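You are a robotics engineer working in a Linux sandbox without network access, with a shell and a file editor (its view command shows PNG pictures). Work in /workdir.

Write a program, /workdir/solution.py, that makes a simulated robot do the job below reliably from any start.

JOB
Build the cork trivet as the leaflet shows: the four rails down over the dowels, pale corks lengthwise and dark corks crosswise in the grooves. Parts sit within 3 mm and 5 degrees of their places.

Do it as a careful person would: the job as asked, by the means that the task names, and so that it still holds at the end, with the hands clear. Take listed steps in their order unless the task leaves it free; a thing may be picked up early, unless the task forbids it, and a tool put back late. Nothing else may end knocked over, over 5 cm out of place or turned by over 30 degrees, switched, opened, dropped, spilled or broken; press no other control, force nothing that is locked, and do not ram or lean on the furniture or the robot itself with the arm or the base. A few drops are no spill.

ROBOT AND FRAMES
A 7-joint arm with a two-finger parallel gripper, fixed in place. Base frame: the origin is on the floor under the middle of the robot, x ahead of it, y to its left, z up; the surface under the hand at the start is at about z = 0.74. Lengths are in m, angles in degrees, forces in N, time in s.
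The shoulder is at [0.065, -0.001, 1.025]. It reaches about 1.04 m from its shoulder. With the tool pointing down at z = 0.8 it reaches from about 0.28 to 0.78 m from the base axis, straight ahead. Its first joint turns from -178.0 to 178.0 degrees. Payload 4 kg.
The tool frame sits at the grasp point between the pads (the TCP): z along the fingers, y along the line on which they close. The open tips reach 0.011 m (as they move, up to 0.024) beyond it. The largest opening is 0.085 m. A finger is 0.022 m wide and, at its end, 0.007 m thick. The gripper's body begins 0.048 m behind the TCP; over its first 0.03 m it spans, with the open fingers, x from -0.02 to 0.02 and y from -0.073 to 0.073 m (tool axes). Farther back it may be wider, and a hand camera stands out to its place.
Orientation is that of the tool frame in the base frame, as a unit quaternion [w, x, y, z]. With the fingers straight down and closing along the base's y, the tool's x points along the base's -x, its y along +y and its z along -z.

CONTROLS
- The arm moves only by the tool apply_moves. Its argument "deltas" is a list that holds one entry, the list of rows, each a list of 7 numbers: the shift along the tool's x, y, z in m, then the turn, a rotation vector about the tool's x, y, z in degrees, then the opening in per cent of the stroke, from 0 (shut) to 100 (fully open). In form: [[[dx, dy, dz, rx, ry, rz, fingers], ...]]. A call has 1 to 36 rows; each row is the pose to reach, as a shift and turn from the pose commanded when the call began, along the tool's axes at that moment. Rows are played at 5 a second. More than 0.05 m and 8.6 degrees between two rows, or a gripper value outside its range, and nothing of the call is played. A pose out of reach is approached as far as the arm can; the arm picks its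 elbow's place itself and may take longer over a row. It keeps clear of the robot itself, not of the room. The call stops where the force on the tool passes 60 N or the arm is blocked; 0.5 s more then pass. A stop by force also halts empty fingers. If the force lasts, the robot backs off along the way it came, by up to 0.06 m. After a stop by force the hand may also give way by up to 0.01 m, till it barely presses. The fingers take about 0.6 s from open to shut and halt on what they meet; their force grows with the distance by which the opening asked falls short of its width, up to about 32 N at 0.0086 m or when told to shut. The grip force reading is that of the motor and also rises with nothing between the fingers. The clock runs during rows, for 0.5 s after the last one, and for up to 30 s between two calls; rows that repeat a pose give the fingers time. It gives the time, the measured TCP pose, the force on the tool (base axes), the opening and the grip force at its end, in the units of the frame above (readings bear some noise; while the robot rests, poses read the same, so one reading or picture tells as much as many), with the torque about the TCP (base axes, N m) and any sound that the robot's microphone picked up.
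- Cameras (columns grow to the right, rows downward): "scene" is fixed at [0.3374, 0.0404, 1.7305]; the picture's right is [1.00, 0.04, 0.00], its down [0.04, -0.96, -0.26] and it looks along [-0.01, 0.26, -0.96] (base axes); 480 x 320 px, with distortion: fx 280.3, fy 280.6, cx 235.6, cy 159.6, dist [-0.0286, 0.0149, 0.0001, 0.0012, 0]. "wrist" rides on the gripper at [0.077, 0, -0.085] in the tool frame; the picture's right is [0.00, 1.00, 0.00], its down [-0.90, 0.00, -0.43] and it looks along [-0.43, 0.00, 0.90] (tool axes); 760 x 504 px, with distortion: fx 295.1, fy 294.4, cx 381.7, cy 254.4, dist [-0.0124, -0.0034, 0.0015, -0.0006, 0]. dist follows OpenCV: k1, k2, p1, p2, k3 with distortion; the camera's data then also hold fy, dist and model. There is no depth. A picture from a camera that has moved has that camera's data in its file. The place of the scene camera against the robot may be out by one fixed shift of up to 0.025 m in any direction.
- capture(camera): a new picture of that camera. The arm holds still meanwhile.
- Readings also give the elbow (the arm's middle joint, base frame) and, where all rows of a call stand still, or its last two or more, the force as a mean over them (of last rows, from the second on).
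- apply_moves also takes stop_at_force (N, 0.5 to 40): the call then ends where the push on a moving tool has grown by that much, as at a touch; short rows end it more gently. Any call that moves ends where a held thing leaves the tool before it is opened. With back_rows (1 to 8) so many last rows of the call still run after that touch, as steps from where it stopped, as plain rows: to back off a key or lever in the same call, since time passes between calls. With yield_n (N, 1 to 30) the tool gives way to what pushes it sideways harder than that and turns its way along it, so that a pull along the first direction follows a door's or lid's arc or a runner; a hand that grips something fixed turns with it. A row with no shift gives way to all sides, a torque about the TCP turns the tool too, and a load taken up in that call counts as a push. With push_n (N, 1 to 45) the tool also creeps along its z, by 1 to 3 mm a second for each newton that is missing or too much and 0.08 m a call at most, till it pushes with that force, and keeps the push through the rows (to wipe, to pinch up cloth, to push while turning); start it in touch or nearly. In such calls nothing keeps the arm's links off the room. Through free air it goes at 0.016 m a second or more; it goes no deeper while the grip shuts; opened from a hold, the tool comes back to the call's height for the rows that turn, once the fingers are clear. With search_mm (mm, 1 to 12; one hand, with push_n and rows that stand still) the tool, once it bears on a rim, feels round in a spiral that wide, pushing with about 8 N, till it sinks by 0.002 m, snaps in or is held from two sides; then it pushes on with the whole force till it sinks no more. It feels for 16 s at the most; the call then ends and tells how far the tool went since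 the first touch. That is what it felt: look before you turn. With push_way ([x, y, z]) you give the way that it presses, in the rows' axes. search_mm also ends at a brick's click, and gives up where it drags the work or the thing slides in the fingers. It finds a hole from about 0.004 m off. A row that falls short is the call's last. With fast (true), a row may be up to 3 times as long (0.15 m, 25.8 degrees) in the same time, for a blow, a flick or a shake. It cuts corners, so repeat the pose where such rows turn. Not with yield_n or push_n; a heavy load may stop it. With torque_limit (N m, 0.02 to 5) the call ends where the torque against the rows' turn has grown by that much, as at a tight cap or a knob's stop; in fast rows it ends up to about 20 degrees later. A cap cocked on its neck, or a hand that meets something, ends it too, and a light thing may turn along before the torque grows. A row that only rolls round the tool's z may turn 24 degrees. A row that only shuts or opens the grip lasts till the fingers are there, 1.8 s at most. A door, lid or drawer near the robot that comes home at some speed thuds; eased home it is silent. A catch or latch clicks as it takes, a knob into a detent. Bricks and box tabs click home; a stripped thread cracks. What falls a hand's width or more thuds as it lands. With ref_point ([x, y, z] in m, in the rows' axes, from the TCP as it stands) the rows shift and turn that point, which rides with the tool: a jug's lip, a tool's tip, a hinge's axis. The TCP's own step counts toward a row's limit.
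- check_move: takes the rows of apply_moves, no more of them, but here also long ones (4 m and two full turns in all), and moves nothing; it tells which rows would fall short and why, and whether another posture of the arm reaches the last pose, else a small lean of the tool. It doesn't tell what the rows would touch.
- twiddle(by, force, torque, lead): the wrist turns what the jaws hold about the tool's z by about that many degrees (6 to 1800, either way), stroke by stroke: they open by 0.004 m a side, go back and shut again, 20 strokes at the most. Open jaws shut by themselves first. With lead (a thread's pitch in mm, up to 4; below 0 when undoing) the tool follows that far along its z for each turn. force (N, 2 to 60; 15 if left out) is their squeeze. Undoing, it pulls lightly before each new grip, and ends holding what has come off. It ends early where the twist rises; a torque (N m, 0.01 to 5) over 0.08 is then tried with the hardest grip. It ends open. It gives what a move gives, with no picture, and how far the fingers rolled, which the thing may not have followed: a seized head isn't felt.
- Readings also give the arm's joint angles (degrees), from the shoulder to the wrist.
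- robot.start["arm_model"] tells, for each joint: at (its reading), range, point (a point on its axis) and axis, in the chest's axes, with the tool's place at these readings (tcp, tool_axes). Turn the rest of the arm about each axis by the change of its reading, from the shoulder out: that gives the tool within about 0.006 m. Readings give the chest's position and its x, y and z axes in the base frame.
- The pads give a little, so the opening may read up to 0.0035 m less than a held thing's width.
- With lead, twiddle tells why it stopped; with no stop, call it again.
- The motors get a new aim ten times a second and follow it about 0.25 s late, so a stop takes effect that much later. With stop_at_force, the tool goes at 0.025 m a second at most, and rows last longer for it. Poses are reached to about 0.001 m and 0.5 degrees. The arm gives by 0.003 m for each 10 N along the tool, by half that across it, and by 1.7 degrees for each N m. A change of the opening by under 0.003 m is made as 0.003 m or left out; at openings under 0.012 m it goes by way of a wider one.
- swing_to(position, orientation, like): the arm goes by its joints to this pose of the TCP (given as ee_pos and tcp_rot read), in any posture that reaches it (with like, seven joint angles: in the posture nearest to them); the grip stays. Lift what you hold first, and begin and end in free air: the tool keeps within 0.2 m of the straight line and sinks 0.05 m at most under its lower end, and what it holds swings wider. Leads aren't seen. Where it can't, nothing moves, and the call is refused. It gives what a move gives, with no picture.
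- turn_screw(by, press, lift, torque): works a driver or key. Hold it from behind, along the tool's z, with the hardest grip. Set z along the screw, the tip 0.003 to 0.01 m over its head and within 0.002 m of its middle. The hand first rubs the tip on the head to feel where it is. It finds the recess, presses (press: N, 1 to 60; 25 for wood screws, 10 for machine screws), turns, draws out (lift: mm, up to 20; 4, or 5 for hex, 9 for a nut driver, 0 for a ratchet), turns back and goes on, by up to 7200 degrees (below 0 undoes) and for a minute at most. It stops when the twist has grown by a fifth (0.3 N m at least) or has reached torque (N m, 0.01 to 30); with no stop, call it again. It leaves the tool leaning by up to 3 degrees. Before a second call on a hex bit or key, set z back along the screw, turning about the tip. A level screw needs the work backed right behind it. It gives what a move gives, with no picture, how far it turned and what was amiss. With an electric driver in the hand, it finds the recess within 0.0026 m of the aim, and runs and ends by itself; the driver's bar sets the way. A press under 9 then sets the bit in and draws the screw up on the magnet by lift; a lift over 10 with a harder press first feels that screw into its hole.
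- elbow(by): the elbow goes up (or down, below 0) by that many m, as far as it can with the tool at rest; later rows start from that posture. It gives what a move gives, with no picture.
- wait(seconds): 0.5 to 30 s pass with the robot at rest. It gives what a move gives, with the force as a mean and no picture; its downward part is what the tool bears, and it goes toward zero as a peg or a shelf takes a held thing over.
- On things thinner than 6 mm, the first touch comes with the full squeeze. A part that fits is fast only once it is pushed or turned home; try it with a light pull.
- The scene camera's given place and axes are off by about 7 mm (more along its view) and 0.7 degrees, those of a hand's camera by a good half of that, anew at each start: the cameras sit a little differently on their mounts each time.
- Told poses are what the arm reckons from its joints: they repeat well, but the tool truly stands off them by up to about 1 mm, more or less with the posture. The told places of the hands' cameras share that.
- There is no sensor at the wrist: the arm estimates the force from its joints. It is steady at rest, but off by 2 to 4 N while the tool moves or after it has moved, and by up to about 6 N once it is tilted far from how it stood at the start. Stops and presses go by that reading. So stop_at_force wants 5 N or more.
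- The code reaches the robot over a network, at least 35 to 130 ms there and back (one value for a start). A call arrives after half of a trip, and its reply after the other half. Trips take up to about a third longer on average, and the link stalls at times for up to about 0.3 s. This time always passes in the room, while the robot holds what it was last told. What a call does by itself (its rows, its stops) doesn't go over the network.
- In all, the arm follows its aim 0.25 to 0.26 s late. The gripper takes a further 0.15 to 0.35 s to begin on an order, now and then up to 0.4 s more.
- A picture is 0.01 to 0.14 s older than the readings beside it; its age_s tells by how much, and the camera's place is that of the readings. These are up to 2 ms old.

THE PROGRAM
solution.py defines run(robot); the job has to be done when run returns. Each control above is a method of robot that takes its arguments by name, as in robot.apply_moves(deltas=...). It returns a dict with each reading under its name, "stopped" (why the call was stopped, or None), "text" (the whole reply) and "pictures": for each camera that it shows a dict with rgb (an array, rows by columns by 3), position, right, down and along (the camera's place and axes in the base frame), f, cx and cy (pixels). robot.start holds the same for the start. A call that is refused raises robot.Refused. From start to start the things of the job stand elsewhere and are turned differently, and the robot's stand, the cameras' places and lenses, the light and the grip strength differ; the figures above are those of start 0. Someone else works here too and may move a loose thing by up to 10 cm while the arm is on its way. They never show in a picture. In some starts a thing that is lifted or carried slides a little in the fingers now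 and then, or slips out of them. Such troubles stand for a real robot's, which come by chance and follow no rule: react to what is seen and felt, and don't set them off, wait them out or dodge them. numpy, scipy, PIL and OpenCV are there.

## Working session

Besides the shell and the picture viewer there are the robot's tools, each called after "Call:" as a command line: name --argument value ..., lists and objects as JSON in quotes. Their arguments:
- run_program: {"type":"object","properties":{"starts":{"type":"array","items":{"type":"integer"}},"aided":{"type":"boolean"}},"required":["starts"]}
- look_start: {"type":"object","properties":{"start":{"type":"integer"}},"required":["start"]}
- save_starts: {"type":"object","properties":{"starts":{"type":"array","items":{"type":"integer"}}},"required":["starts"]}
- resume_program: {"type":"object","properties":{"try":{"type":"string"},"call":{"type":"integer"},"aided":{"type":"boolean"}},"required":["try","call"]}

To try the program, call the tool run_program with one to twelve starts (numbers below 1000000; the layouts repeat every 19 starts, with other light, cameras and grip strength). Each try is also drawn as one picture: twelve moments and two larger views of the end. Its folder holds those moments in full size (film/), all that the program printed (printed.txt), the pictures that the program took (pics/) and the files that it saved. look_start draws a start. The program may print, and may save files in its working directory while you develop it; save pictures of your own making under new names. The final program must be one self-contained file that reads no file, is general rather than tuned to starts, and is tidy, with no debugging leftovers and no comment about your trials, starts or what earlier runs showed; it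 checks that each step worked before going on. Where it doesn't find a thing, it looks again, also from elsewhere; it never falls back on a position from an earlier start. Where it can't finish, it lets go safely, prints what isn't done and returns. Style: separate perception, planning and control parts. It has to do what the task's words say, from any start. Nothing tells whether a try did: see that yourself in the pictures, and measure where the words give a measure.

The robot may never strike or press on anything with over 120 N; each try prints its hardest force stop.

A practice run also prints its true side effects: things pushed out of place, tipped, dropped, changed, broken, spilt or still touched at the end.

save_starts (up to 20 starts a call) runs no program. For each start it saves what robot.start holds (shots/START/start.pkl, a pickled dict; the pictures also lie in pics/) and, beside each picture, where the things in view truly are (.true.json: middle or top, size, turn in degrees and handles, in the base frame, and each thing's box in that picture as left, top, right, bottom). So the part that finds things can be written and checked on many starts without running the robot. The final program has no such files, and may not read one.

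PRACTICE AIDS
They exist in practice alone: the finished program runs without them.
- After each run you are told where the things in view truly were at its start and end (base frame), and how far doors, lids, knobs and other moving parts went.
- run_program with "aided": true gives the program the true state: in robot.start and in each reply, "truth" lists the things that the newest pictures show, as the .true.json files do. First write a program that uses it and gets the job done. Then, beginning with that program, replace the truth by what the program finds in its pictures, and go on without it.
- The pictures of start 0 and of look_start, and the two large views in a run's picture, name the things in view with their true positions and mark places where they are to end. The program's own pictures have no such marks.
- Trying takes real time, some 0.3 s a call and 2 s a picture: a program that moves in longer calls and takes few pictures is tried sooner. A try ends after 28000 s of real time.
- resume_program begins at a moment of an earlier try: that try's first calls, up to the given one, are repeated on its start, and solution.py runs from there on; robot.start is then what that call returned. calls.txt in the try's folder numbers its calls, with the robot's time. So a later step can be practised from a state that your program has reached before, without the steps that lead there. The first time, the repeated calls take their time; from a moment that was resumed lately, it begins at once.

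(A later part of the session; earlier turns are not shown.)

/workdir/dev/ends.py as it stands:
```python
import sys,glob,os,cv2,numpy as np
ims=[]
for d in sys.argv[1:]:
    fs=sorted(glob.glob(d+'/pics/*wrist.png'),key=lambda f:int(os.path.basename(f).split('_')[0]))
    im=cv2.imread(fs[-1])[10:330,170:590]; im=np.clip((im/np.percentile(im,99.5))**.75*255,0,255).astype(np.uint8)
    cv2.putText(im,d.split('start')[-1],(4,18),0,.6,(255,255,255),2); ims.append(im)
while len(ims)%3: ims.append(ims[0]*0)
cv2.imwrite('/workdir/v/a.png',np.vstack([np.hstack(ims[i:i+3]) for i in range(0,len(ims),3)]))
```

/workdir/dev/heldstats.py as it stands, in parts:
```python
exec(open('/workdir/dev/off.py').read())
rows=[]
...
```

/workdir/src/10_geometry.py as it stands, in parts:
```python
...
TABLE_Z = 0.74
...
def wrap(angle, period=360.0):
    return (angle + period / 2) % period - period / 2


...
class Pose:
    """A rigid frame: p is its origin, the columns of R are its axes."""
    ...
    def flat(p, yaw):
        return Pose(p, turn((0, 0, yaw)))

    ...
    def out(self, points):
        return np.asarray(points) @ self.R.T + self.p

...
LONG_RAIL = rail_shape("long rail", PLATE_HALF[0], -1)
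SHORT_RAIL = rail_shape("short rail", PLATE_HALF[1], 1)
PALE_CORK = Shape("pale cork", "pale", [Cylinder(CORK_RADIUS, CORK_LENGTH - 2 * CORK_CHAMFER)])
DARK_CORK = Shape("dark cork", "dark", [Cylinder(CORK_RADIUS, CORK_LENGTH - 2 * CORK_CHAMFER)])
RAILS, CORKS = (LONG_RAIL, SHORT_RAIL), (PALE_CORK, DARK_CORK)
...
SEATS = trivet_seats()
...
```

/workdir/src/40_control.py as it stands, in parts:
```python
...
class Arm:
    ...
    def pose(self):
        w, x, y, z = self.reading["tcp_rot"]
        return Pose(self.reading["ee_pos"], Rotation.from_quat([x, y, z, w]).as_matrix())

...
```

Call:
run_program --starts '[1012,1013,1014,1015,1016]'

```text
start 1012: the program ran to its end; ended at 560 s after 324 calls; force stops 0; side effects: none; picture: runs/039_start1012/film.png
truly, at the start (base frame, m): trivet board middle [0.427, 0.325, 0.752], turned 43.0 degrees; pale trivet cork middle [0.068, 0.53, 0.756], turned 54.0 degrees; pale trivet cork middle [0.099, 0.578, 0.756], turned 57.0 degrees; pale trivet cork middle [0.13, 0.626, 0.756], turned 60.0 degrees; pale trivet cork middle [0.14, 0.484, 0.756], turned 54.0 degrees; pale trivet cork middle [0.171, 0.532, 0.756], turned 57.0 degrees; pale trivet cork middle [0.202, 0.579, 0.756], turned 60.0 degrees; dark trivet cork middle [0.562, 0.161, 0.756], turned 128.0 degrees; dark trivet cork middle [0.599, 0.118, 0.756], turned 131.0 degrees; dark trivet cork middle [0.637, 0.075, 0.756], turned 134.0 degrees; dark trivet cork middle [0.626, 0.217, 0.756], turned 128.0 degrees; dark trivet cork middle [0.664, 0.173, 0.756], turned 131.0 degrees; dark trivet cork middle [0.701, 0.13, 0.756], turned 134.0 degrees; long frame rail middle [0.302, 0.434, 0.748], turned -167.0 degrees; long frame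 rail middle [0.393, 0.116, 0.748], turned 129.0 degrees; short frame rail middle [0.25, 0.691, 0.748], turned 134.0 degrees
truly, at the end (base frame, m): trivet board middle [0.427, 0.324, 0.752], turned 43.0 degrees; pale trivet cork middle [0.399, 0.355, 0.76], turned 133.0 degrees; pale trivet cork middle [0.419, 0.335, 0.76], turned 133.0 degrees; pale trivet cork middle [0.396, 0.277, 0.76], turned -47.0 degrees; pale trivet cork middle [0.496, 0.331, 0.76], turned -47.0 degrees; pale trivet cork middle [0.477, 0.352, 0.76], turned -47.0 degrees; pale trivet cork middle [0.415, 0.256, 0.76], turned -47.0 degrees; dark trivet cork middle [0.459, 0.391, 0.76], turned -137.0 degrees; dark trivet cork middle [0.358, 0.296, 0.76], turned 43.0 degrees; dark trivet cork middle [0.456, 0.313, 0.76], turned 43.0 degrees; dark trivet cork middle [0.378, 0.316, 0.76], turned -137.0 degrees; dark trivet cork middle [0.439, 0.372, 0.76], turned -137.0 degrees; dark trivet cork middle [0.436, 0.294, 0.76], turned -137.0 degrees; long frame rail middle [0.472, 0.276, 0.756], turned -137.0 degrees; long frame rail middle [0.382, 0.373, 0.756], turned -137.0 degrees; short frame rail middle [0.496, 0.388, 0.756], turned -47.0 degrees
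The trivet is built.

start 1013: the program ran to its end; ended at 597 s after 345 calls; force stops 0; side effects: none; picture: runs/039_start1013/film.png
truly, at the start (base frame, m): trivet board middle [0.486, 0.044, 0.752], turned -98.0 degrees; pale trivet cork middle [0.475, 0.44, 0.756], turned -10.0 degrees; pale trivet cork middle [0.532, 0.433, 0.756], turned -7.0 degrees; pale trivet cork middle [0.589, 0.426, 0.756], turned -4.0 degrees; pale trivet cork middle [0.465, 0.356, 0.756], turned -10.0 degrees; pale trivet cork middle [0.522, 0.349, 0.756], turned -7.0 degrees; pale trivet cork middle [0.578, 0.342, 0.756], turned -4.0 degrees; dark trivet cork middle [0.437, -0.223, 0.756], turned 92.0 degrees; dark trivet cork middle [0.442, -0.28, 0.756], turned 95.0 degrees; dark trivet cork middle [0.446, -0.337, 0.756], turned 98.0 degrees; dark trivet cork middle [0.522, -0.216, 0.756], turned 92.0 degrees; dark trivet cork middle [0.526, -0.273, 0.756], turned 95.0 degrees; dark trivet cork middle [0.531, -0.33, 0.756], turned 98.0 degrees; long frame rail middle [0.301, -0.009, 0.748], turned 89.0 degrees; long frame rail middle [0.34, 0.072, 0.748], turned -92.0 degrees; short frame rail middle [0.457, 0.219, 0.748], turned -21.0 degrees
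truly, at the end (base frame, m): trivet board middle [0.486, 0.043, 0.752], turned -98.0 degrees; pale trivet cork middle [0.527, 0.038, 0.76], turned -8.0 degrees; pale trivet cork middle [0.452, 0.104, 0.76], turned -8.0 degrees; pale trivet cork middle [0.48, 0.101, 0.76], turned -8.0 degrees; pale trivet cork middle [0.465, -0.01, 0.76], turned 172.0 degrees; pale trivet cork middle [0.437, -0.006, 0.76], turned -8.0 degrees; pale trivet cork middle [0.5, 0.042, 0.76], turned -8.0 degrees; dark trivet cork middle [0.52, 0.081, 0.76], turned -98.0 degrees; dark trivet cork middle [0.457, 0.033, 0.76], turned -98.0 degrees; dark trivet cork middle [0.505, -0.029, 0.76], turned -98.0 degrees; dark trivet cork middle [0.525, 0.108, 0.76], turned -98.0 degrees; dark trivet cork middle [0.461, 0.06, 0.76], turned -98.0 degrees; dark trivet cork middle [0.508, -0.002, 0.76], turned 82.0 degrees; long frame rail middle [0.421, 0.052, 0.756], turned -98.0 degrees; long frame rail middle [0.551, 0.034, 0.756], turned -98.0 degrees; short frame rail middle [0.474, -0.05, 0.756], turned -8.0 degrees
Trouble: the fingers met something on the way to the short rail.
The trivet is built.

start 1014: the program ran to its end; ended at 614 s after 337 calls; force stops 0; side effects: none; picture: runs/039_start1014/film.png
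truly, at the start (base frame, m): trivet board middle [0.458, 0.046, 0.752], turned 3.0 degrees; pale trivet cork middle [0.316, 0.391, 0.756], turned -25.0 degrees; pale trivet cork middle [0.368, 0.369, 0.756], turned -22.0 degrees; pale trivet cork middle [0.421, 0.348, 0.756], turned -19.0 degrees; pale trivet cork middle [0.283, 0.312, 0.756], turned -25.0 degrees; pale trivet cork middle [0.336, 0.291, 0.756], turned -22.0 degrees; pale trivet cork middle [0.389, 0.269, 0.756], turned -19.0 degrees; dark trivet cork middle [0.287, -0.273, 0.756], turned 88.0 degrees; dark trivet cork middle [0.287, -0.33, 0.756], turned 91.0 degrees; dark trivet cork middle [0.288, -0.387, 0.756], turned 94.0 degrees; dark trivet cork middle [0.372, -0.272, 0.756], turned 88.0 degrees; dark trivet cork middle [0.372, -0.329, 0.756], turned 91.0 degrees; dark trivet cork middle [0.373, -0.386, 0.756], turned 94.0 degrees; long frame rail middle [0.27, -0.021, 0.748], turned -88.0 degrees; long frame rail middle [0.316, -0.056, 0.748], turned -85.0 degrees; short frame rail middle [0.453, 0.169, 0.748], turned -5.0 degrees
truly, at the end (base frame, m): trivet board middle [0.459, 0.046, 0.752], turned 3.0 degrees; pale trivet cork middle [0.457, 0.088, 0.76], turned 93.0 degrees; pale trivet cork middle [0.405, 0.029, 0.76], turned 93.0 degrees; pale trivet cork middle [0.406, 0.001, 0.76], turned -87.0 degrees; pale trivet cork middle [0.458, 0.06, 0.76], turned 93.0 degrees; pale trivet cork middle [0.515, 0.036, 0.76], turned 93.0 degrees; pale trivet cork middle [0.518, 0.008, 0.76], turned -87.0 degrees; dark trivet cork middle [0.499, 0.077, 0.76], turned 3.0 degrees; dark trivet cork middle [0.388, 0.07, 0.76], turned 3.0 degrees; dark trivet cork middle [0.447, 0.018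, 0.76], turned 3.0 degrees; dark trivet cork middle [0.527, 0.078, 0.76], turned -177.0 degrees; dark trivet cork middle [0.416, 0.072, 0.76], turned -177.0 degrees; dark trivet cork middle [0.475, 0.018, 0.76], turned 3.0 degrees; long frame rail middle [0.463, -0.02, 0.756], turned 3.0 degrees; long frame rail middle [0.456, 0.112, 0.756], turned 3.0 degrees; short frame rail middle [0.553, 0.052, 0.756], turned 93.0 degrees
The trivet is built.

start 1015: the program ran to its end; ended at 647 s after 350 calls; force stops 0; side effects: none; picture: runs/039_start1015/film.png
truly, at the start (base frame, m): trivet board middle [0.425, 0.433, 0.752], turned -132.0 degrees; pale trivet cork middle [0.138, 0.685, 0.756], turned 22.0 degrees; pale trivet cork middle [0.19, 0.709, 0.756], turned 25.0 degrees; pale trivet cork middle [0.242, 0.733, 0.756], turned 28.0 degrees; pale trivet cork middle [0.173, 0.608, 0.756], turned 22.0 degrees; pale trivet cork middle [0.225, 0.632, 0.756], turned 25.0 degrees; pale trivet cork middle [0.277, 0.655, 0.756], turned 28.0 degrees; dark trivet cork middle [0.534, 0.151, 0.756], turned 110.0 degrees; dark trivet cork middle [0.557, 0.099, 0.756], turned 113.0 degrees; dark trivet cork middle [0.579, 0.046, 0.756], turned 116.0 degrees; dark trivet cork middle [0.612, 0.185, 0.756], turned 110.0 degrees; dark trivet cork middle [0.635, 0.132, 0.756], turned 113.0 degrees; dark trivet cork middle [0.657, 0.08, 0.756], turned 116.0 degrees; long frame rail middle [0.078, 0.518, 0.748], turned 118.0 degrees; long frame rail middle [0.359, 0.228, 0.748], turned -20.0 degrees; short frame rail middle [0.331, 0.549, 0.748], turned -124.0 degrees
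truly, at the end (base frame, m): trivet board middle [0.426, 0.433, 0.752], turned -132.0 degrees; pale trivet cork middle [0.433, 0.503, 0.76], turned 138.0 degrees; pale trivet cork middle [0.453, 0.484, 0.76], turned -42.0 degrees; pale trivet cork middle [0.358, 0.421, 0.76], turned -42.0 degrees; pale trivet cork middle [0.437, 0.424, 0.76], turned 138.0 degrees; pale trivet cork middle [0.38, 0.401, 0.76], turned 138.0 degrees; pale trivet cork middle [0.457, 0.406, 0.76], turned -42.0 degrees; dark trivet cork middle [0.414, 0.461, 0.76], turned -132.0 degrees; dark trivet cork middle [0.493, 0.467, 0.76], turned -132.0 degrees; dark trivet cork middle [0.419, 0.383, 0.76], turned -132.0 degrees; dark trivet cork middle [0.395, 0.441, 0.76], turned 48.0 degrees; dark trivet cork middle [0.474, 0.445, 0.76], turned -132.0 degrees; dark trivet cork middle [0.401, 0.362, 0.76], turned -132.0 degrees; long frame rail middle [0.475, 0.389, 0.756], turned 48.0 degrees; long frame rail middle [0.377, 0.477, 0.756], turned 48.0 degrees; short frame rail middle [0.364, 0.363, 0.756], turned -42.0 degrees
Trouble: the fingers did not close on the long rail as planned.
The trivet is built.

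start 1016: the program ran to its end; ended at 543 s after 335 calls; force stops 0; side effects: none; picture: runs/039_start1016/film.png
truly, at the start (base frame, m): trivet board middle [0.423, 0.019, 0.752], turned 95.0 degrees; pale trivet cork middle [0.406, 0.372, 0.756], turned 7.0 degrees; pale trivet cork middle [0.462, 0.382, 0.756], turned 10.0 degrees; pale trivet cork middle [0.518, 0.392, 0.756], turned 13.0 degrees; pale trivet cork middle [0.421, 0.288, 0.756], turned 7.0 degrees; pale trivet cork middle [0.477, 0.299, 0.756], turned 10.0 degrees; pale trivet cork middle [0.533, 0.309, 0.756], turned 13.0 degrees; dark trivet cork middle [0.419, -0.198, 0.756], turned 79.0 degrees; dark trivet cork middle [0.411, -0.255, 0.756], turned 82.0 degrees; dark trivet cork middle [0.403, -0.311, 0.756], turned 85.0 degrees; dark trivet cork middle [0.503, -0.21, 0.756], turned 79.0 degrees; dark trivet cork middle [0.495, -0.267, 0.756], turned 82.0 degrees; dark trivet cork middle [0.487, -0.323, 0.756], turned 85.0 degrees; long frame rail middle [0.285, 0.029, 0.748], turned -105.0 degrees; long frame rail middle [0.315, 0.294, 0.748], turned -97.0 degrees; short frame rail middle [0.589, 0.132, 0.748], turned -65.0 degrees
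truly, at the end (base frame, m): trivet board middle [0.421, 0.019, 0.752], turned 95.0 degrees; pale trivet cork middle [0.406, 0.019, 0.76], turned 4.0 degrees; pale trivet cork middle [0.43, 0.076, 0.76], turned 5.0 degrees; pale trivet cork middle [0.457, 0.079, 0.76], turned 5.0 degrees; pale trivet cork middle [0.467, -0.032, 0.76], turned 5.0 degrees; pale trivet cork middle [0.439, -0.034, 0.76], turned 5.0 degrees; pale trivet cork middle [0.379, 0.017, 0.76], turned 5.0 degrees; dark trivet cork middle [0.39, 0.059, 0.76], turned -85.0 degrees; dark trivet cork middle [0.448, 0.035, 0.76], turned 95.0 degrees; dark trivet cork middle [0.397, -0.025, 0.76], turned 95.0 degrees; dark trivet cork middle [0.388, 0.086, 0.76], turned -86.0 degrees; dark trivet cork middle [0.449, 0.007, 0.76], turned 95.0 degrees; dark trivet cork middle [0.399, -0.053, 0.76], turned 95.0 degrees; long frame rail middle [0.355, 0.014, 0.756], turned -85.0 degrees; long frame rail middle [0.487, 0.025, 0.756], turned 95.0 degrees; short frame rail middle [0.429, -0.074, 0.756], turned 5.0 degrees
The trivet is built.
```

```bash
cd /workdir && cat > dev/measure.py <<'E'
"""stdin: lines 'start: board; 6 pale; 6 dark; 2 long; 1 short', each 'x y z yaw' in mm/deg"""
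exec(open('/workdir/dev/off.py').read())
for line in sys.stdin:
    if not line.strip(): continue
    name,rest=line.split(':'); rows=[np.array(r.split(),float) for r in rest.split(';')]; assert len(rows)==16
    shapes=[PALE_CORK]*6+[DARK_CORK]*6+[LONG_RAIL]*2+[SHORT_RAIL]; res=[]
    for h in(0,180):
        B=Pose.flat((*rows[0][:2]/1e3,TABLE_Z),rows[0][3]+h); out=[]
        for r,sh in zip(rows[1:],shapes):
            s=min((s for s in SEATS if s.shape is sh),key=lambda s:np.linalg.norm(B.out(s.pose.p)-r[:3]/1e3))
            out.append((np.linalg.norm(B.out(s.pose.p)*1e3-r[:3]),abs(wrap(r[3]+90*(sh in CORKS)-B.yaw-s.pose.yaw,180)),SEATS.index(s)))
        res.append((max(out)[0],max(o[1] for o in out),len({o[2] for o in out})))
    print(name,'worst %.1f mm, %.0f deg, %d distinct seats'%min(res))
E
python3 dev/measure.py <<'E'
1012: 427 324 752 43; 399 355 760 133; 419 335 760 133; 396 277 760 -47; 496 331 760 -47; 477 352 760 -47; 415 256 760 -47; 459 391 760 -137; 358 296 760 43; 456 313 760 43; 378 316 760 -137; 439 372 760 -137; 436 294 760 -137; 472 276 756 -137; 382 373 756 -137; 496 388 756 -47
1013: 486 43 752 -98; 527 38 760 -8; 452 104 760 -8; 480 101 760 -8; 465 -10 760 172; 437 -6 760 -8; 500 42 760 -8; 520 81 760 -98; 457 33 760 -98; 505 -29 760 -98; 525 108 760 -98; 461 60 760 -98; 508 -2 760 82; 421 52 756 -98; 551 34 756 -98; 474 -50 756 -8
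1014: 459 46 752 3; 457 88 760 93; 405 29 760 93; 406 1 760 -87; 458 60 760 93; 515 36 760 93; 518 8 760 -87; 499 77 760 3; 388 70 760 3; 447 18 760 3; 527 78 760 -177; 416 72 760 -177; 475 18 760 3; 463 -20 756 3; 456 112 756 3; 553 52 756 93
1015: 426 433 752 -132; 433 503 760 138; 453 484 760 -42; 358 421 760 -42; 437 424 760 138; 380 401 760 138; 457 406 760 -42; 414 461 760 -132; 493 467 760 -132; 419 383 760 -132; 395 441 760 48; 474 445 760 -132; 401 362 760 -132; 475 389 756 48; 377 477 756 48; 364 363 756 -42
1016: 421 19 752 95; 406 19 760 4; 430 76 760 5; 457 79 760 5; 467 -32 760 5; 439 -34 760 5; 379 17 760 5; 390 59 760 -85; 448 35 760 95; 397 -25 760 95; 388 86 760 -86; 449 7 760 95; 399 -53 760 95; 355 14 756 -85; 487 25 756 95; 429 -74 756 5
E
python3 dev/ends.py runs/039_start*
```

```text
1012 worst 1.7 mm, 0 deg, 15 distinct seats
1013 worst 2.0 mm, 0 deg, 15 distinct seats
1014 worst 1.6 mm, 0 deg, 15 distinct seats
1015 worst 1.4 mm, 0 deg, 15 distinct seats
1016 worst 1.7 mm, 1 deg, 15 distinct seats
```

View /workdir/v/a.png

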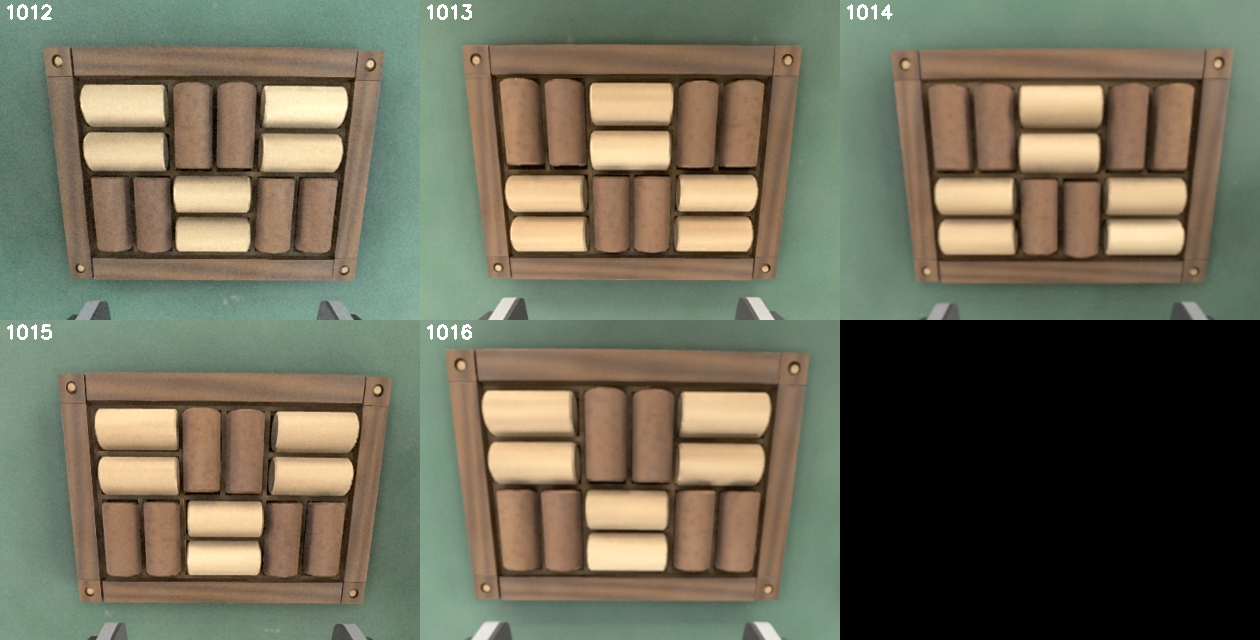

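Call:
run_program --starts '[1017,1018,1019,1020,1021]'

```text
start 1017: the program ran to its end; ended at 642 s after 379 calls; force stops 0; side effects: none; picture: runs/040_start1017/film.png
truly, at the start (base frame, m): trivet board middle [0.497, -0.116, 0.752], turned -89.0 degrees; pale trivet cork middle [0.392, 0.251, 0.756], turned -3.0 degrees; pale trivet cork middle [0.449, 0.25, 0.756], turned 0.0 degrees; pale trivet cork middle [0.506, 0.25, 0.756], turned 3.0 degrees; pale trivet cork middle [0.392, 0.166, 0.756], turned -3.0 degrees; pale trivet cork middle [0.449, 0.165, 0.756], turned 0.0 degrees; pale trivet cork middle [0.506, 0.165, 0.756], turned 3.0 degrees; dark trivet cork middle [0.387, -0.388, 0.756], turned 102.0 degrees; dark trivet cork middle [0.402, -0.443, 0.756], turned 105.0 degrees; dark trivet cork middle [0.417, -0.498, 0.756], turned 108.0 degrees; dark trivet cork middle [0.47, -0.366, 0.756], turned 102.0 degrees; dark trivet cork middle [0.484, -0.421, 0.756], turned 105.0 degrees; dark trivet cork middle [0.499, -0.476, 0.756], turned 108.0 degrees; long frame rail middle [0.266, -0.122, 0.748], turned -98.0 degrees; long frame rail middle [0.366, -0.12, 0.748], turned -85.0 degrees; short frame rail middle [0.464, 0.05, 0.748], turned -157.0 degrees
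truly, at the end (base frame, m): trivet board middle [0.497, -0.118, 0.752], turned -89.0 degrees; pale trivet cork middle [0.482, -0.062, 0.76], turned 1.0 degrees; pale trivet cork middle [0.511, -0.117, 0.76], turned 1.0 degrees; pale trivet cork middle [0.454, -0.063, 0.76], turned 1.0 degrees; pale trivet cork middle [0.539, -0.116, 0.76], turned 1.0 degrees; pale trivet cork middle [0.484, -0.173, 0.76], turned 1.0 degrees; pale trivet cork middle [0.457, -0.174, 0.76], turned 2.0 degrees; dark trivet cork middle [0.525, -0.076, 0.76], turned 91.0 degrees; dark trivet cork middle [0.47, -0.132, 0.76], turned 91.0 degrees; dark trivet cork middle [0.526, -0.159, 0.76], turned -89.0 degrees; dark trivet cork middle [0.524, -0.048, 0.76], turned 91.0 degrees; dark trivet cork middle [0.468, -0.105, 0.76], turned 91.0 degrees; dark trivet cork middle [0.527, -0.187, 0.76], turned 91.0 degrees; long frame rail middle [0.431, -0.119, 0.756], turned -89.0 degrees; long frame rail middle [0.563, -0.116, 0.756], turned -88.0 degrees; short frame rail middle [0.5, -0.211, 0.756], turned -179.0 degrees
Trouble: the fingers met something on the way to the long rail.
Trouble: the short rail is not seen square in the fingers.
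The trivet is built.

start 1018: the program ran to its end; ended at 587 s after 350 calls; force stops 0; side effects: none; picture: runs/040_start1018/film.png
truly, at the start (base frame, m): trivet board middle [0.494, 0.388, 0.752], turned -48.0 degrees; pale trivet cork middle [0.202, 0.567, 0.756], turned 34.0 degrees; pale trivet cork middle [0.247, 0.601, 0.756], turned 37.0 degrees; pale trivet cork middle [0.293, 0.636, 0.756], turned 40.0 degrees; pale trivet cork middle [0.254, 0.499, 0.756], turned 34.0 degrees; pale trivet cork middle [0.299, 0.534, 0.756], turned 37.0 degrees; pale trivet cork middle [0.344, 0.568, 0.756], turned 40.0 degrees; dark trivet cork middle [0.682, 0.214, 0.756], turned 124.0 degrees; dark trivet cork middle [0.716, 0.169, 0.756], turned 127.0 degrees; dark trivet cork middle [0.751, 0.123, 0.756], turned 130.0 degrees; dark trivet cork middle [0.749, 0.266, 0.756], turned 124.0 degrees; dark trivet cork middle [0.784, 0.22, 0.756], turned 127.0 degrees; dark trivet cork middle [0.819, 0.175, 0.756], turned 130.0 degrees; long frame rail middle [0.486, 0.172, 0.748], turned -53.0 degrees; long frame rail middle [0.435, 0.293, 0.748], turned -45.0 degrees; short frame rail middle [0.513, 0.568, 0.748], turned 120.0 degrees
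truly, at the end (base frame, m): trivet board middle [0.495, 0.388, 0.752], turned -48.0 degrees; pale trivet cork middle [0.427, 0.401, 0.76], turned 42.0 degrees; pale trivet cork middle [0.448, 0.42, 0.76], turned 42.0 degrees; pale trivet cork middle [0.506, 0.397, 0.76], turned 42.0 degrees; pale trivet cork middle [0.526, 0.416, 0.76], turned 42.0 degrees; pale trivet cork middle [0.523, 0.338, 0.76], turned 42.0 degrees; pale trivet cork middle [0.502, 0.319, 0.76], turned 42.0 degrees; dark trivet cork middle [0.469, 0.458, 0.76], turned -48.0 degrees; dark trivet cork middle [0.466, 0.38, 0.76], turned -48.0 degrees; dark trivet cork middle [0.544, 0.377, 0.76], turned 132.0 degrees; dark trivet cork middle [0.488, 0.438, 0.76], turned -48.0 degrees; dark trivet cork middle [0.484, 0.359, 0.76], turned 132.0 degrees; dark trivet cork middle [0.563, 0.356, 0.76], turned 132.0 degrees; long frame rail middle [0.446, 0.344, 0.756], turned -48.0 degrees; long frame rail middle [0.544, 0.433, 0.756], turned -48.0 degrees; short frame rail middle [0.558, 0.319, 0.756], turned 42.0 degrees
The trivet is built.

start 1019: the program ran to its end; ended at 515 s after 311 calls; force stops 0; side effects: none; picture: runs/040_start1019/film.png
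truly, at the start (base frame, m): trivet board middle [0.488, 0.267, 0.752], turned 139.0 degrees; pale trivet cork middle [0.197, 0.443, 0.756], turned 42.0 degrees; pale trivet cork middle [0.237, 0.484, 0.756], turned 45.0 degrees; pale trivet cork middle [0.277, 0.524, 0.756], turned 48.0 degrees; pale trivet cork middle [0.258, 0.383, 0.756], turned 42.0 degrees; pale trivet cork middle [0.298, 0.424, 0.756], turned 45.0 degrees; pale trivet cork middle [0.338, 0.464, 0.756], turned 48.0 degrees; dark trivet cork middle [0.601, -0.023, 0.756], turned 149.0 degrees; dark trivet cork middle [0.652, -0.05, 0.756], turned 152.0 degrees; dark trivet cork middle [0.702, -0.076, 0.756], turned 155.0 degrees; dark trivet cork middle [0.641, 0.052, 0.756], turned 149.0 degrees; dark trivet cork middle [0.691, 0.026, 0.756], turned 152.0 degrees; dark trivet cork middle [0.742, -0.001, 0.756], turned 155.0 degrees; long frame rail middle [0.396, 0.093, 0.748], turned 136.0 degrees; long frame rail middle [0.407, 0.173, 0.748], turned -47.0 degrees; short frame rail middle [0.174, 0.333, 0.748], turned 127.0 degrees
truly, at the end (base frame, m): trivet board middle [0.49, 0.268, 0.752], turned 139.0 degrees; pale trivet cork middle [0.476, 0.335, 0.76], turned 49.0 degrees; pale trivet cork middle [0.462, 0.236, 0.76], turned 49.0 degrees; pale trivet cork middle [0.458, 0.314, 0.76], turned 49.0 degrees; pale trivet cork middle [0.481, 0.257, 0.76], turned 48.0 degrees; pale trivet cork middle [0.559, 0.262, 0.76], turned 49.0 degrees; pale trivet cork middle [0.541, 0.242, 0.76], turned 49.0 degrees; dark trivet cork middle [0.498, 0.298, 0.76], turned -41.0 degrees; dark trivet cork middle [0.519, 0.28, 0.76], turned 138.0 degrees; dark trivet cork middle [0.525, 0.202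, 0.76], turned 139.0 degrees; dark trivet cork middle [0.42, 0.293, 0.76], turned 139.0 degrees; dark trivet cork middle [0.44, 0.274, 0.76], turned -41.0 degrees; dark trivet cork middle [0.503, 0.22, 0.76], turned 139.0 degrees; long frame rail middle [0.446, 0.219, 0.756], turned 138.0 degrees; long frame rail middle [0.533, 0.318, 0.756], turned -41.0 degrees; short frame rail middle [0.56, 0.206, 0.756], turned 48.0 degrees
The trivet is built.

start 1020: the program ran to its end; ended at 553 s after 316 calls; force stops 0; side effects: none; picture: runs/040_start1020/film.png
truly, at the start (base frame, m): trivet board middle [0.496, -0.037, 0.752], turned -94.0 degrees; pale trivet cork middle [0.454, 0.385, 0.756], turned -20.0 degrees; pale trivet cork middle [0.508, 0.368, 0.756], turned -17.0 degrees; pale trivet cork middle [0.563, 0.351, 0.756], turned -14.0 degrees; pale trivet cork middle [0.429, 0.304, 0.756], turned -20.0 degrees; pale trivet cork middle [0.483, 0.287, 0.756], turned -17.0 degrees; pale trivet cork middle [0.537, 0.269, 0.756], turned -14.0 degrees; dark trivet cork middle [0.555, -0.271, 0.756], turned 72.0 degrees; dark trivet cork middle [0.541, -0.327, 0.756], turned 75.0 degrees; dark trivet cork middle [0.526, -0.382, 0.756], turned 78.0 degrees; dark trivet cork middle [0.637, -0.293, 0.756], turned 72.0 degrees; dark trivet cork middle [0.623, -0.348, 0.756], turned 75.0 degrees; dark trivet cork middle [0.609, -0.403, 0.756], turned 78.0 degrees; long frame rail middle [0.297, 0.157, 0.748], turned -94.0 degrees; long frame rail middle [0.338, -0.102, 0.748], turned -78.0 degrees; short frame rail middle [0.549, 0.139, 0.748], turned 155.0 degrees
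truly, at the end (base frame, m): trivet board middle [0.497, -0.038, 0.752], turned -94.0 degrees; pale trivet cork middle [0.486, 0.017, 0.76], turned -4.0 degrees; pale trivet cork middle [0.459, 0.019, 0.76], turned -4.0 degrees; pale trivet cork middle [0.51, -0.04, 0.76], turned -4.0 degrees; pale trivet cork middle [0.539, -0.041, 0.76], turned -4.0 degrees; pale trivet cork middle [0.48, -0.092, 0.76], turned -4.0 degrees; pale trivet cork middle [0.452, -0.091, 0.76], turned -4.0 degrees; dark trivet cork middle [0.53, 0.029, 0.76], turned -94.0 degrees; dark trivet cork middle [0.528, 0.001, 0.76], turned -94.0 degrees; dark trivet cork middle [0.469, -0.05, 0.76], turned 86.0 degrees; dark trivet cork middle [0.471, -0.023, 0.76], turned 86.0 degrees; dark trivet cork middle [0.523, -0.082, 0.76], turned 86.0 degrees; dark trivet cork middle [0.521, -0.109, 0.76], turned -94.0 degrees; long frame rail middle [0.431, -0.034, 0.756], turned 87.0 degrees; long frame rail middle [0.563, -0.043, 0.756], turned -94.0 degrees; short frame rail middle [0.503, 0.055, 0.756], turned 176.0 degrees
The trivet is built.

start 1021: the program ran to its end; ended at 552 s after 314 calls; force stops 0; side effects: none; picture: runs/040_start1021/film.png
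truly, at the start (base frame, m): trivet board middle [0.379, 0.371, 0.752], turned -46.0 degrees; pale trivet cork middle [0.042, 0.617, 0.756], turned 20.0 degrees; pale trivet cork middle [0.095, 0.639, 0.756], turned 23.0 degrees; pale trivet cork middle [0.147, 0.662, 0.756], turned 26.0 degrees; pale trivet cork middle [0.076, 0.539, 0.756], turned 20.0 degrees; pale trivet cork middle [0.128, 0.561, 0.756], turned 23.0 degrees; pale trivet cork middle [0.181, 0.584, 0.756], turned 26.0 degrees; dark trivet cork middle [0.495, 0.171, 0.756], turned 128.0 degrees; dark trivet cork middle [0.532, 0.128, 0.756], turned 131.0 degrees; dark trivet cork middle [0.569, 0.085, 0.756], turned 134.0 degrees; dark trivet cork middle [0.559, 0.227, 0.756], turned 128.0 degrees; dark trivet cork middle [0.597, 0.184, 0.756], turned 131.0 degrees; dark trivet cork middle [0.634, 0.14, 0.756], turned 134.0 degrees; long frame rail middle [0.302, 0.216, 0.748], turned 134.0 degrees; long frame rail middle [0.253, 0.312, 0.748], turned -45.0 degrees; short frame rail middle [0.2, 0.249, 0.748], turned 134.0 degrees
truly, at the end (base frame, m): trivet board middle [0.379, 0.371, 0.752], turned -46.0 degrees; pale trivet cork middle [0.331, 0.401, 0.76], turned 44.0 degrees; pale trivet cork middle [0.311, 0.382, 0.76], turned 44.0 degrees; pale trivet cork middle [0.389, 0.381, 0.76], turned 44.0 degrees; pale trivet cork middle [0.409, 0.399, 0.76], turned 44.0 degrees; pale trivet cork middle [0.407, 0.321, 0.76], turned 44.0 degrees; pale trivet cork middle [0.387, 0.302, 0.76], turned 44.0 degrees; dark trivet cork middle [0.351, 0.44, 0.76], turned -46.0 degrees; dark trivet cork middle [0.348, 0.362, 0.76], turned -47.0 degrees; dark trivet cork middle [0.427, 0.36, 0.76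], turned -46.0 degrees; dark trivet cork middle [0.37, 0.42, 0.76], turned -46.0 degrees; dark trivet cork middle [0.368, 0.342, 0.76], turned -46.0 degrees; dark trivet cork middle [0.447, 0.341, 0.76], turned 134.0 degrees; long frame rail middle [0.331, 0.326, 0.756], turned -46.0 degrees; long frame rail middle [0.426, 0.417, 0.756], turned -46.0 degrees; short frame rail middle [0.443, 0.304, 0.756], turned 44.0 degrees
The trivet is built.
```

```bash
cd /workdir && python3 dev/measure.py <<'E'
1017: 497 -118 752 -89; 482 -62 760 1; 511 -117 760 1; 454 -63 760 1; 539 -116 760 1; 484 -173 760 1; 457 -174 760 2; 525 -76 760 91; 470 -132 760 91; 526 -159 760 -89; 524 -48 760 91; 468 -105 760 91; 527 -187 760 91; 431 -119 756 -89; 563 -116 756 -88; 500 -211 756 -179
1018: 495 388 752 -48; 427 401 760 42; 448 420 760 42; 506 397 760 42; 526 416 760 42; 523 338 760 42; 502 319 760 42; 469 458 760 -48; 466 380 760 -48; 544 377 760 132; 488 438 760 -48; 484 359 760 132; 563 356 760 132; 446 344 756 -48; 544 433 756 -48; 558 319 756 42
1019: 490 268 752 139; 476 335 760 49; 462 236 760 49; 458 314 760 49; 481 257 760 48; 559 262 760 49; 541 242 760 49; 498 298 760 -41; 519 280 760 138; 525 202 760 139; 420 293 760 139; 440 274 760 -41; 503 220 760 139; 446 219 756 138; 533 318 756 -41; 560 206 756 48
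1020: 497 -38 752 -94; 486 17 760 -4; 459 19 760 -4; 510 -40 760 -4; 539 -41 760 -4; 480 -92 760 -4; 452 -91 760 -4; 530 29 760 -94; 528 1 760 -94; 469 -50 760 86; 471 -23 760 86; 523 -82 760 86; 521 -109 760 -94; 431 -34 756 87; 563 -43 756 -94; 503 55 756 176
1021: 379 371 752 -46; 331 401 760 44; 311 382 760 44; 389 381 760 44; 409 399 760 44; 407 321 760 44; 387 302 760 44; 351 440 760 -46; 348 362 760 -47; 427 360 760 -46; 370 420 760 -46; 368 342 760 -46; 447 341 760 134; 331 326 756 -46; 426 417 756 -46; 443 304 756 44
E
python3 dev/ends.py runs/040_start*; sha1sum solution.py runs/039_start1012/solution.py runs/040_start1021/solution.py; cat runs/039_*/printed.txt runs/040_*/printed.txt | sort | uniq -c
```

```text
1017 worst 1.4 mm, 1 deg, 15 distinct seats
1018 worst 1.5 mm, 0 deg, 15 distinct seats
1019 worst 1.1 mm, 1 deg, 15 distinct seats
1020 worst 1.6 mm, 1 deg, 15 distinct seats
1021 worst 1.5 mm, 1 deg, 15 distinct seats
6341e099b095648308d30b01560901cb73ee8449  solution.py
6341e099b095648308d30b01560901cb73ee8449  runs/039_start1012/solution.py
6341e099b095648308d30b01560901cb73ee8449  runs/040_start1021/solution.py
     10 The trivet is built.
      1 Trouble: the fingers did not close on the long rail as planned.
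      1 Trouble: the fingers met something on the way to the long rail.
      1 Trouble: the fingers met something on the way to the short rail.
      1 Trouble: the short rail is not seen square in the fingers.
```

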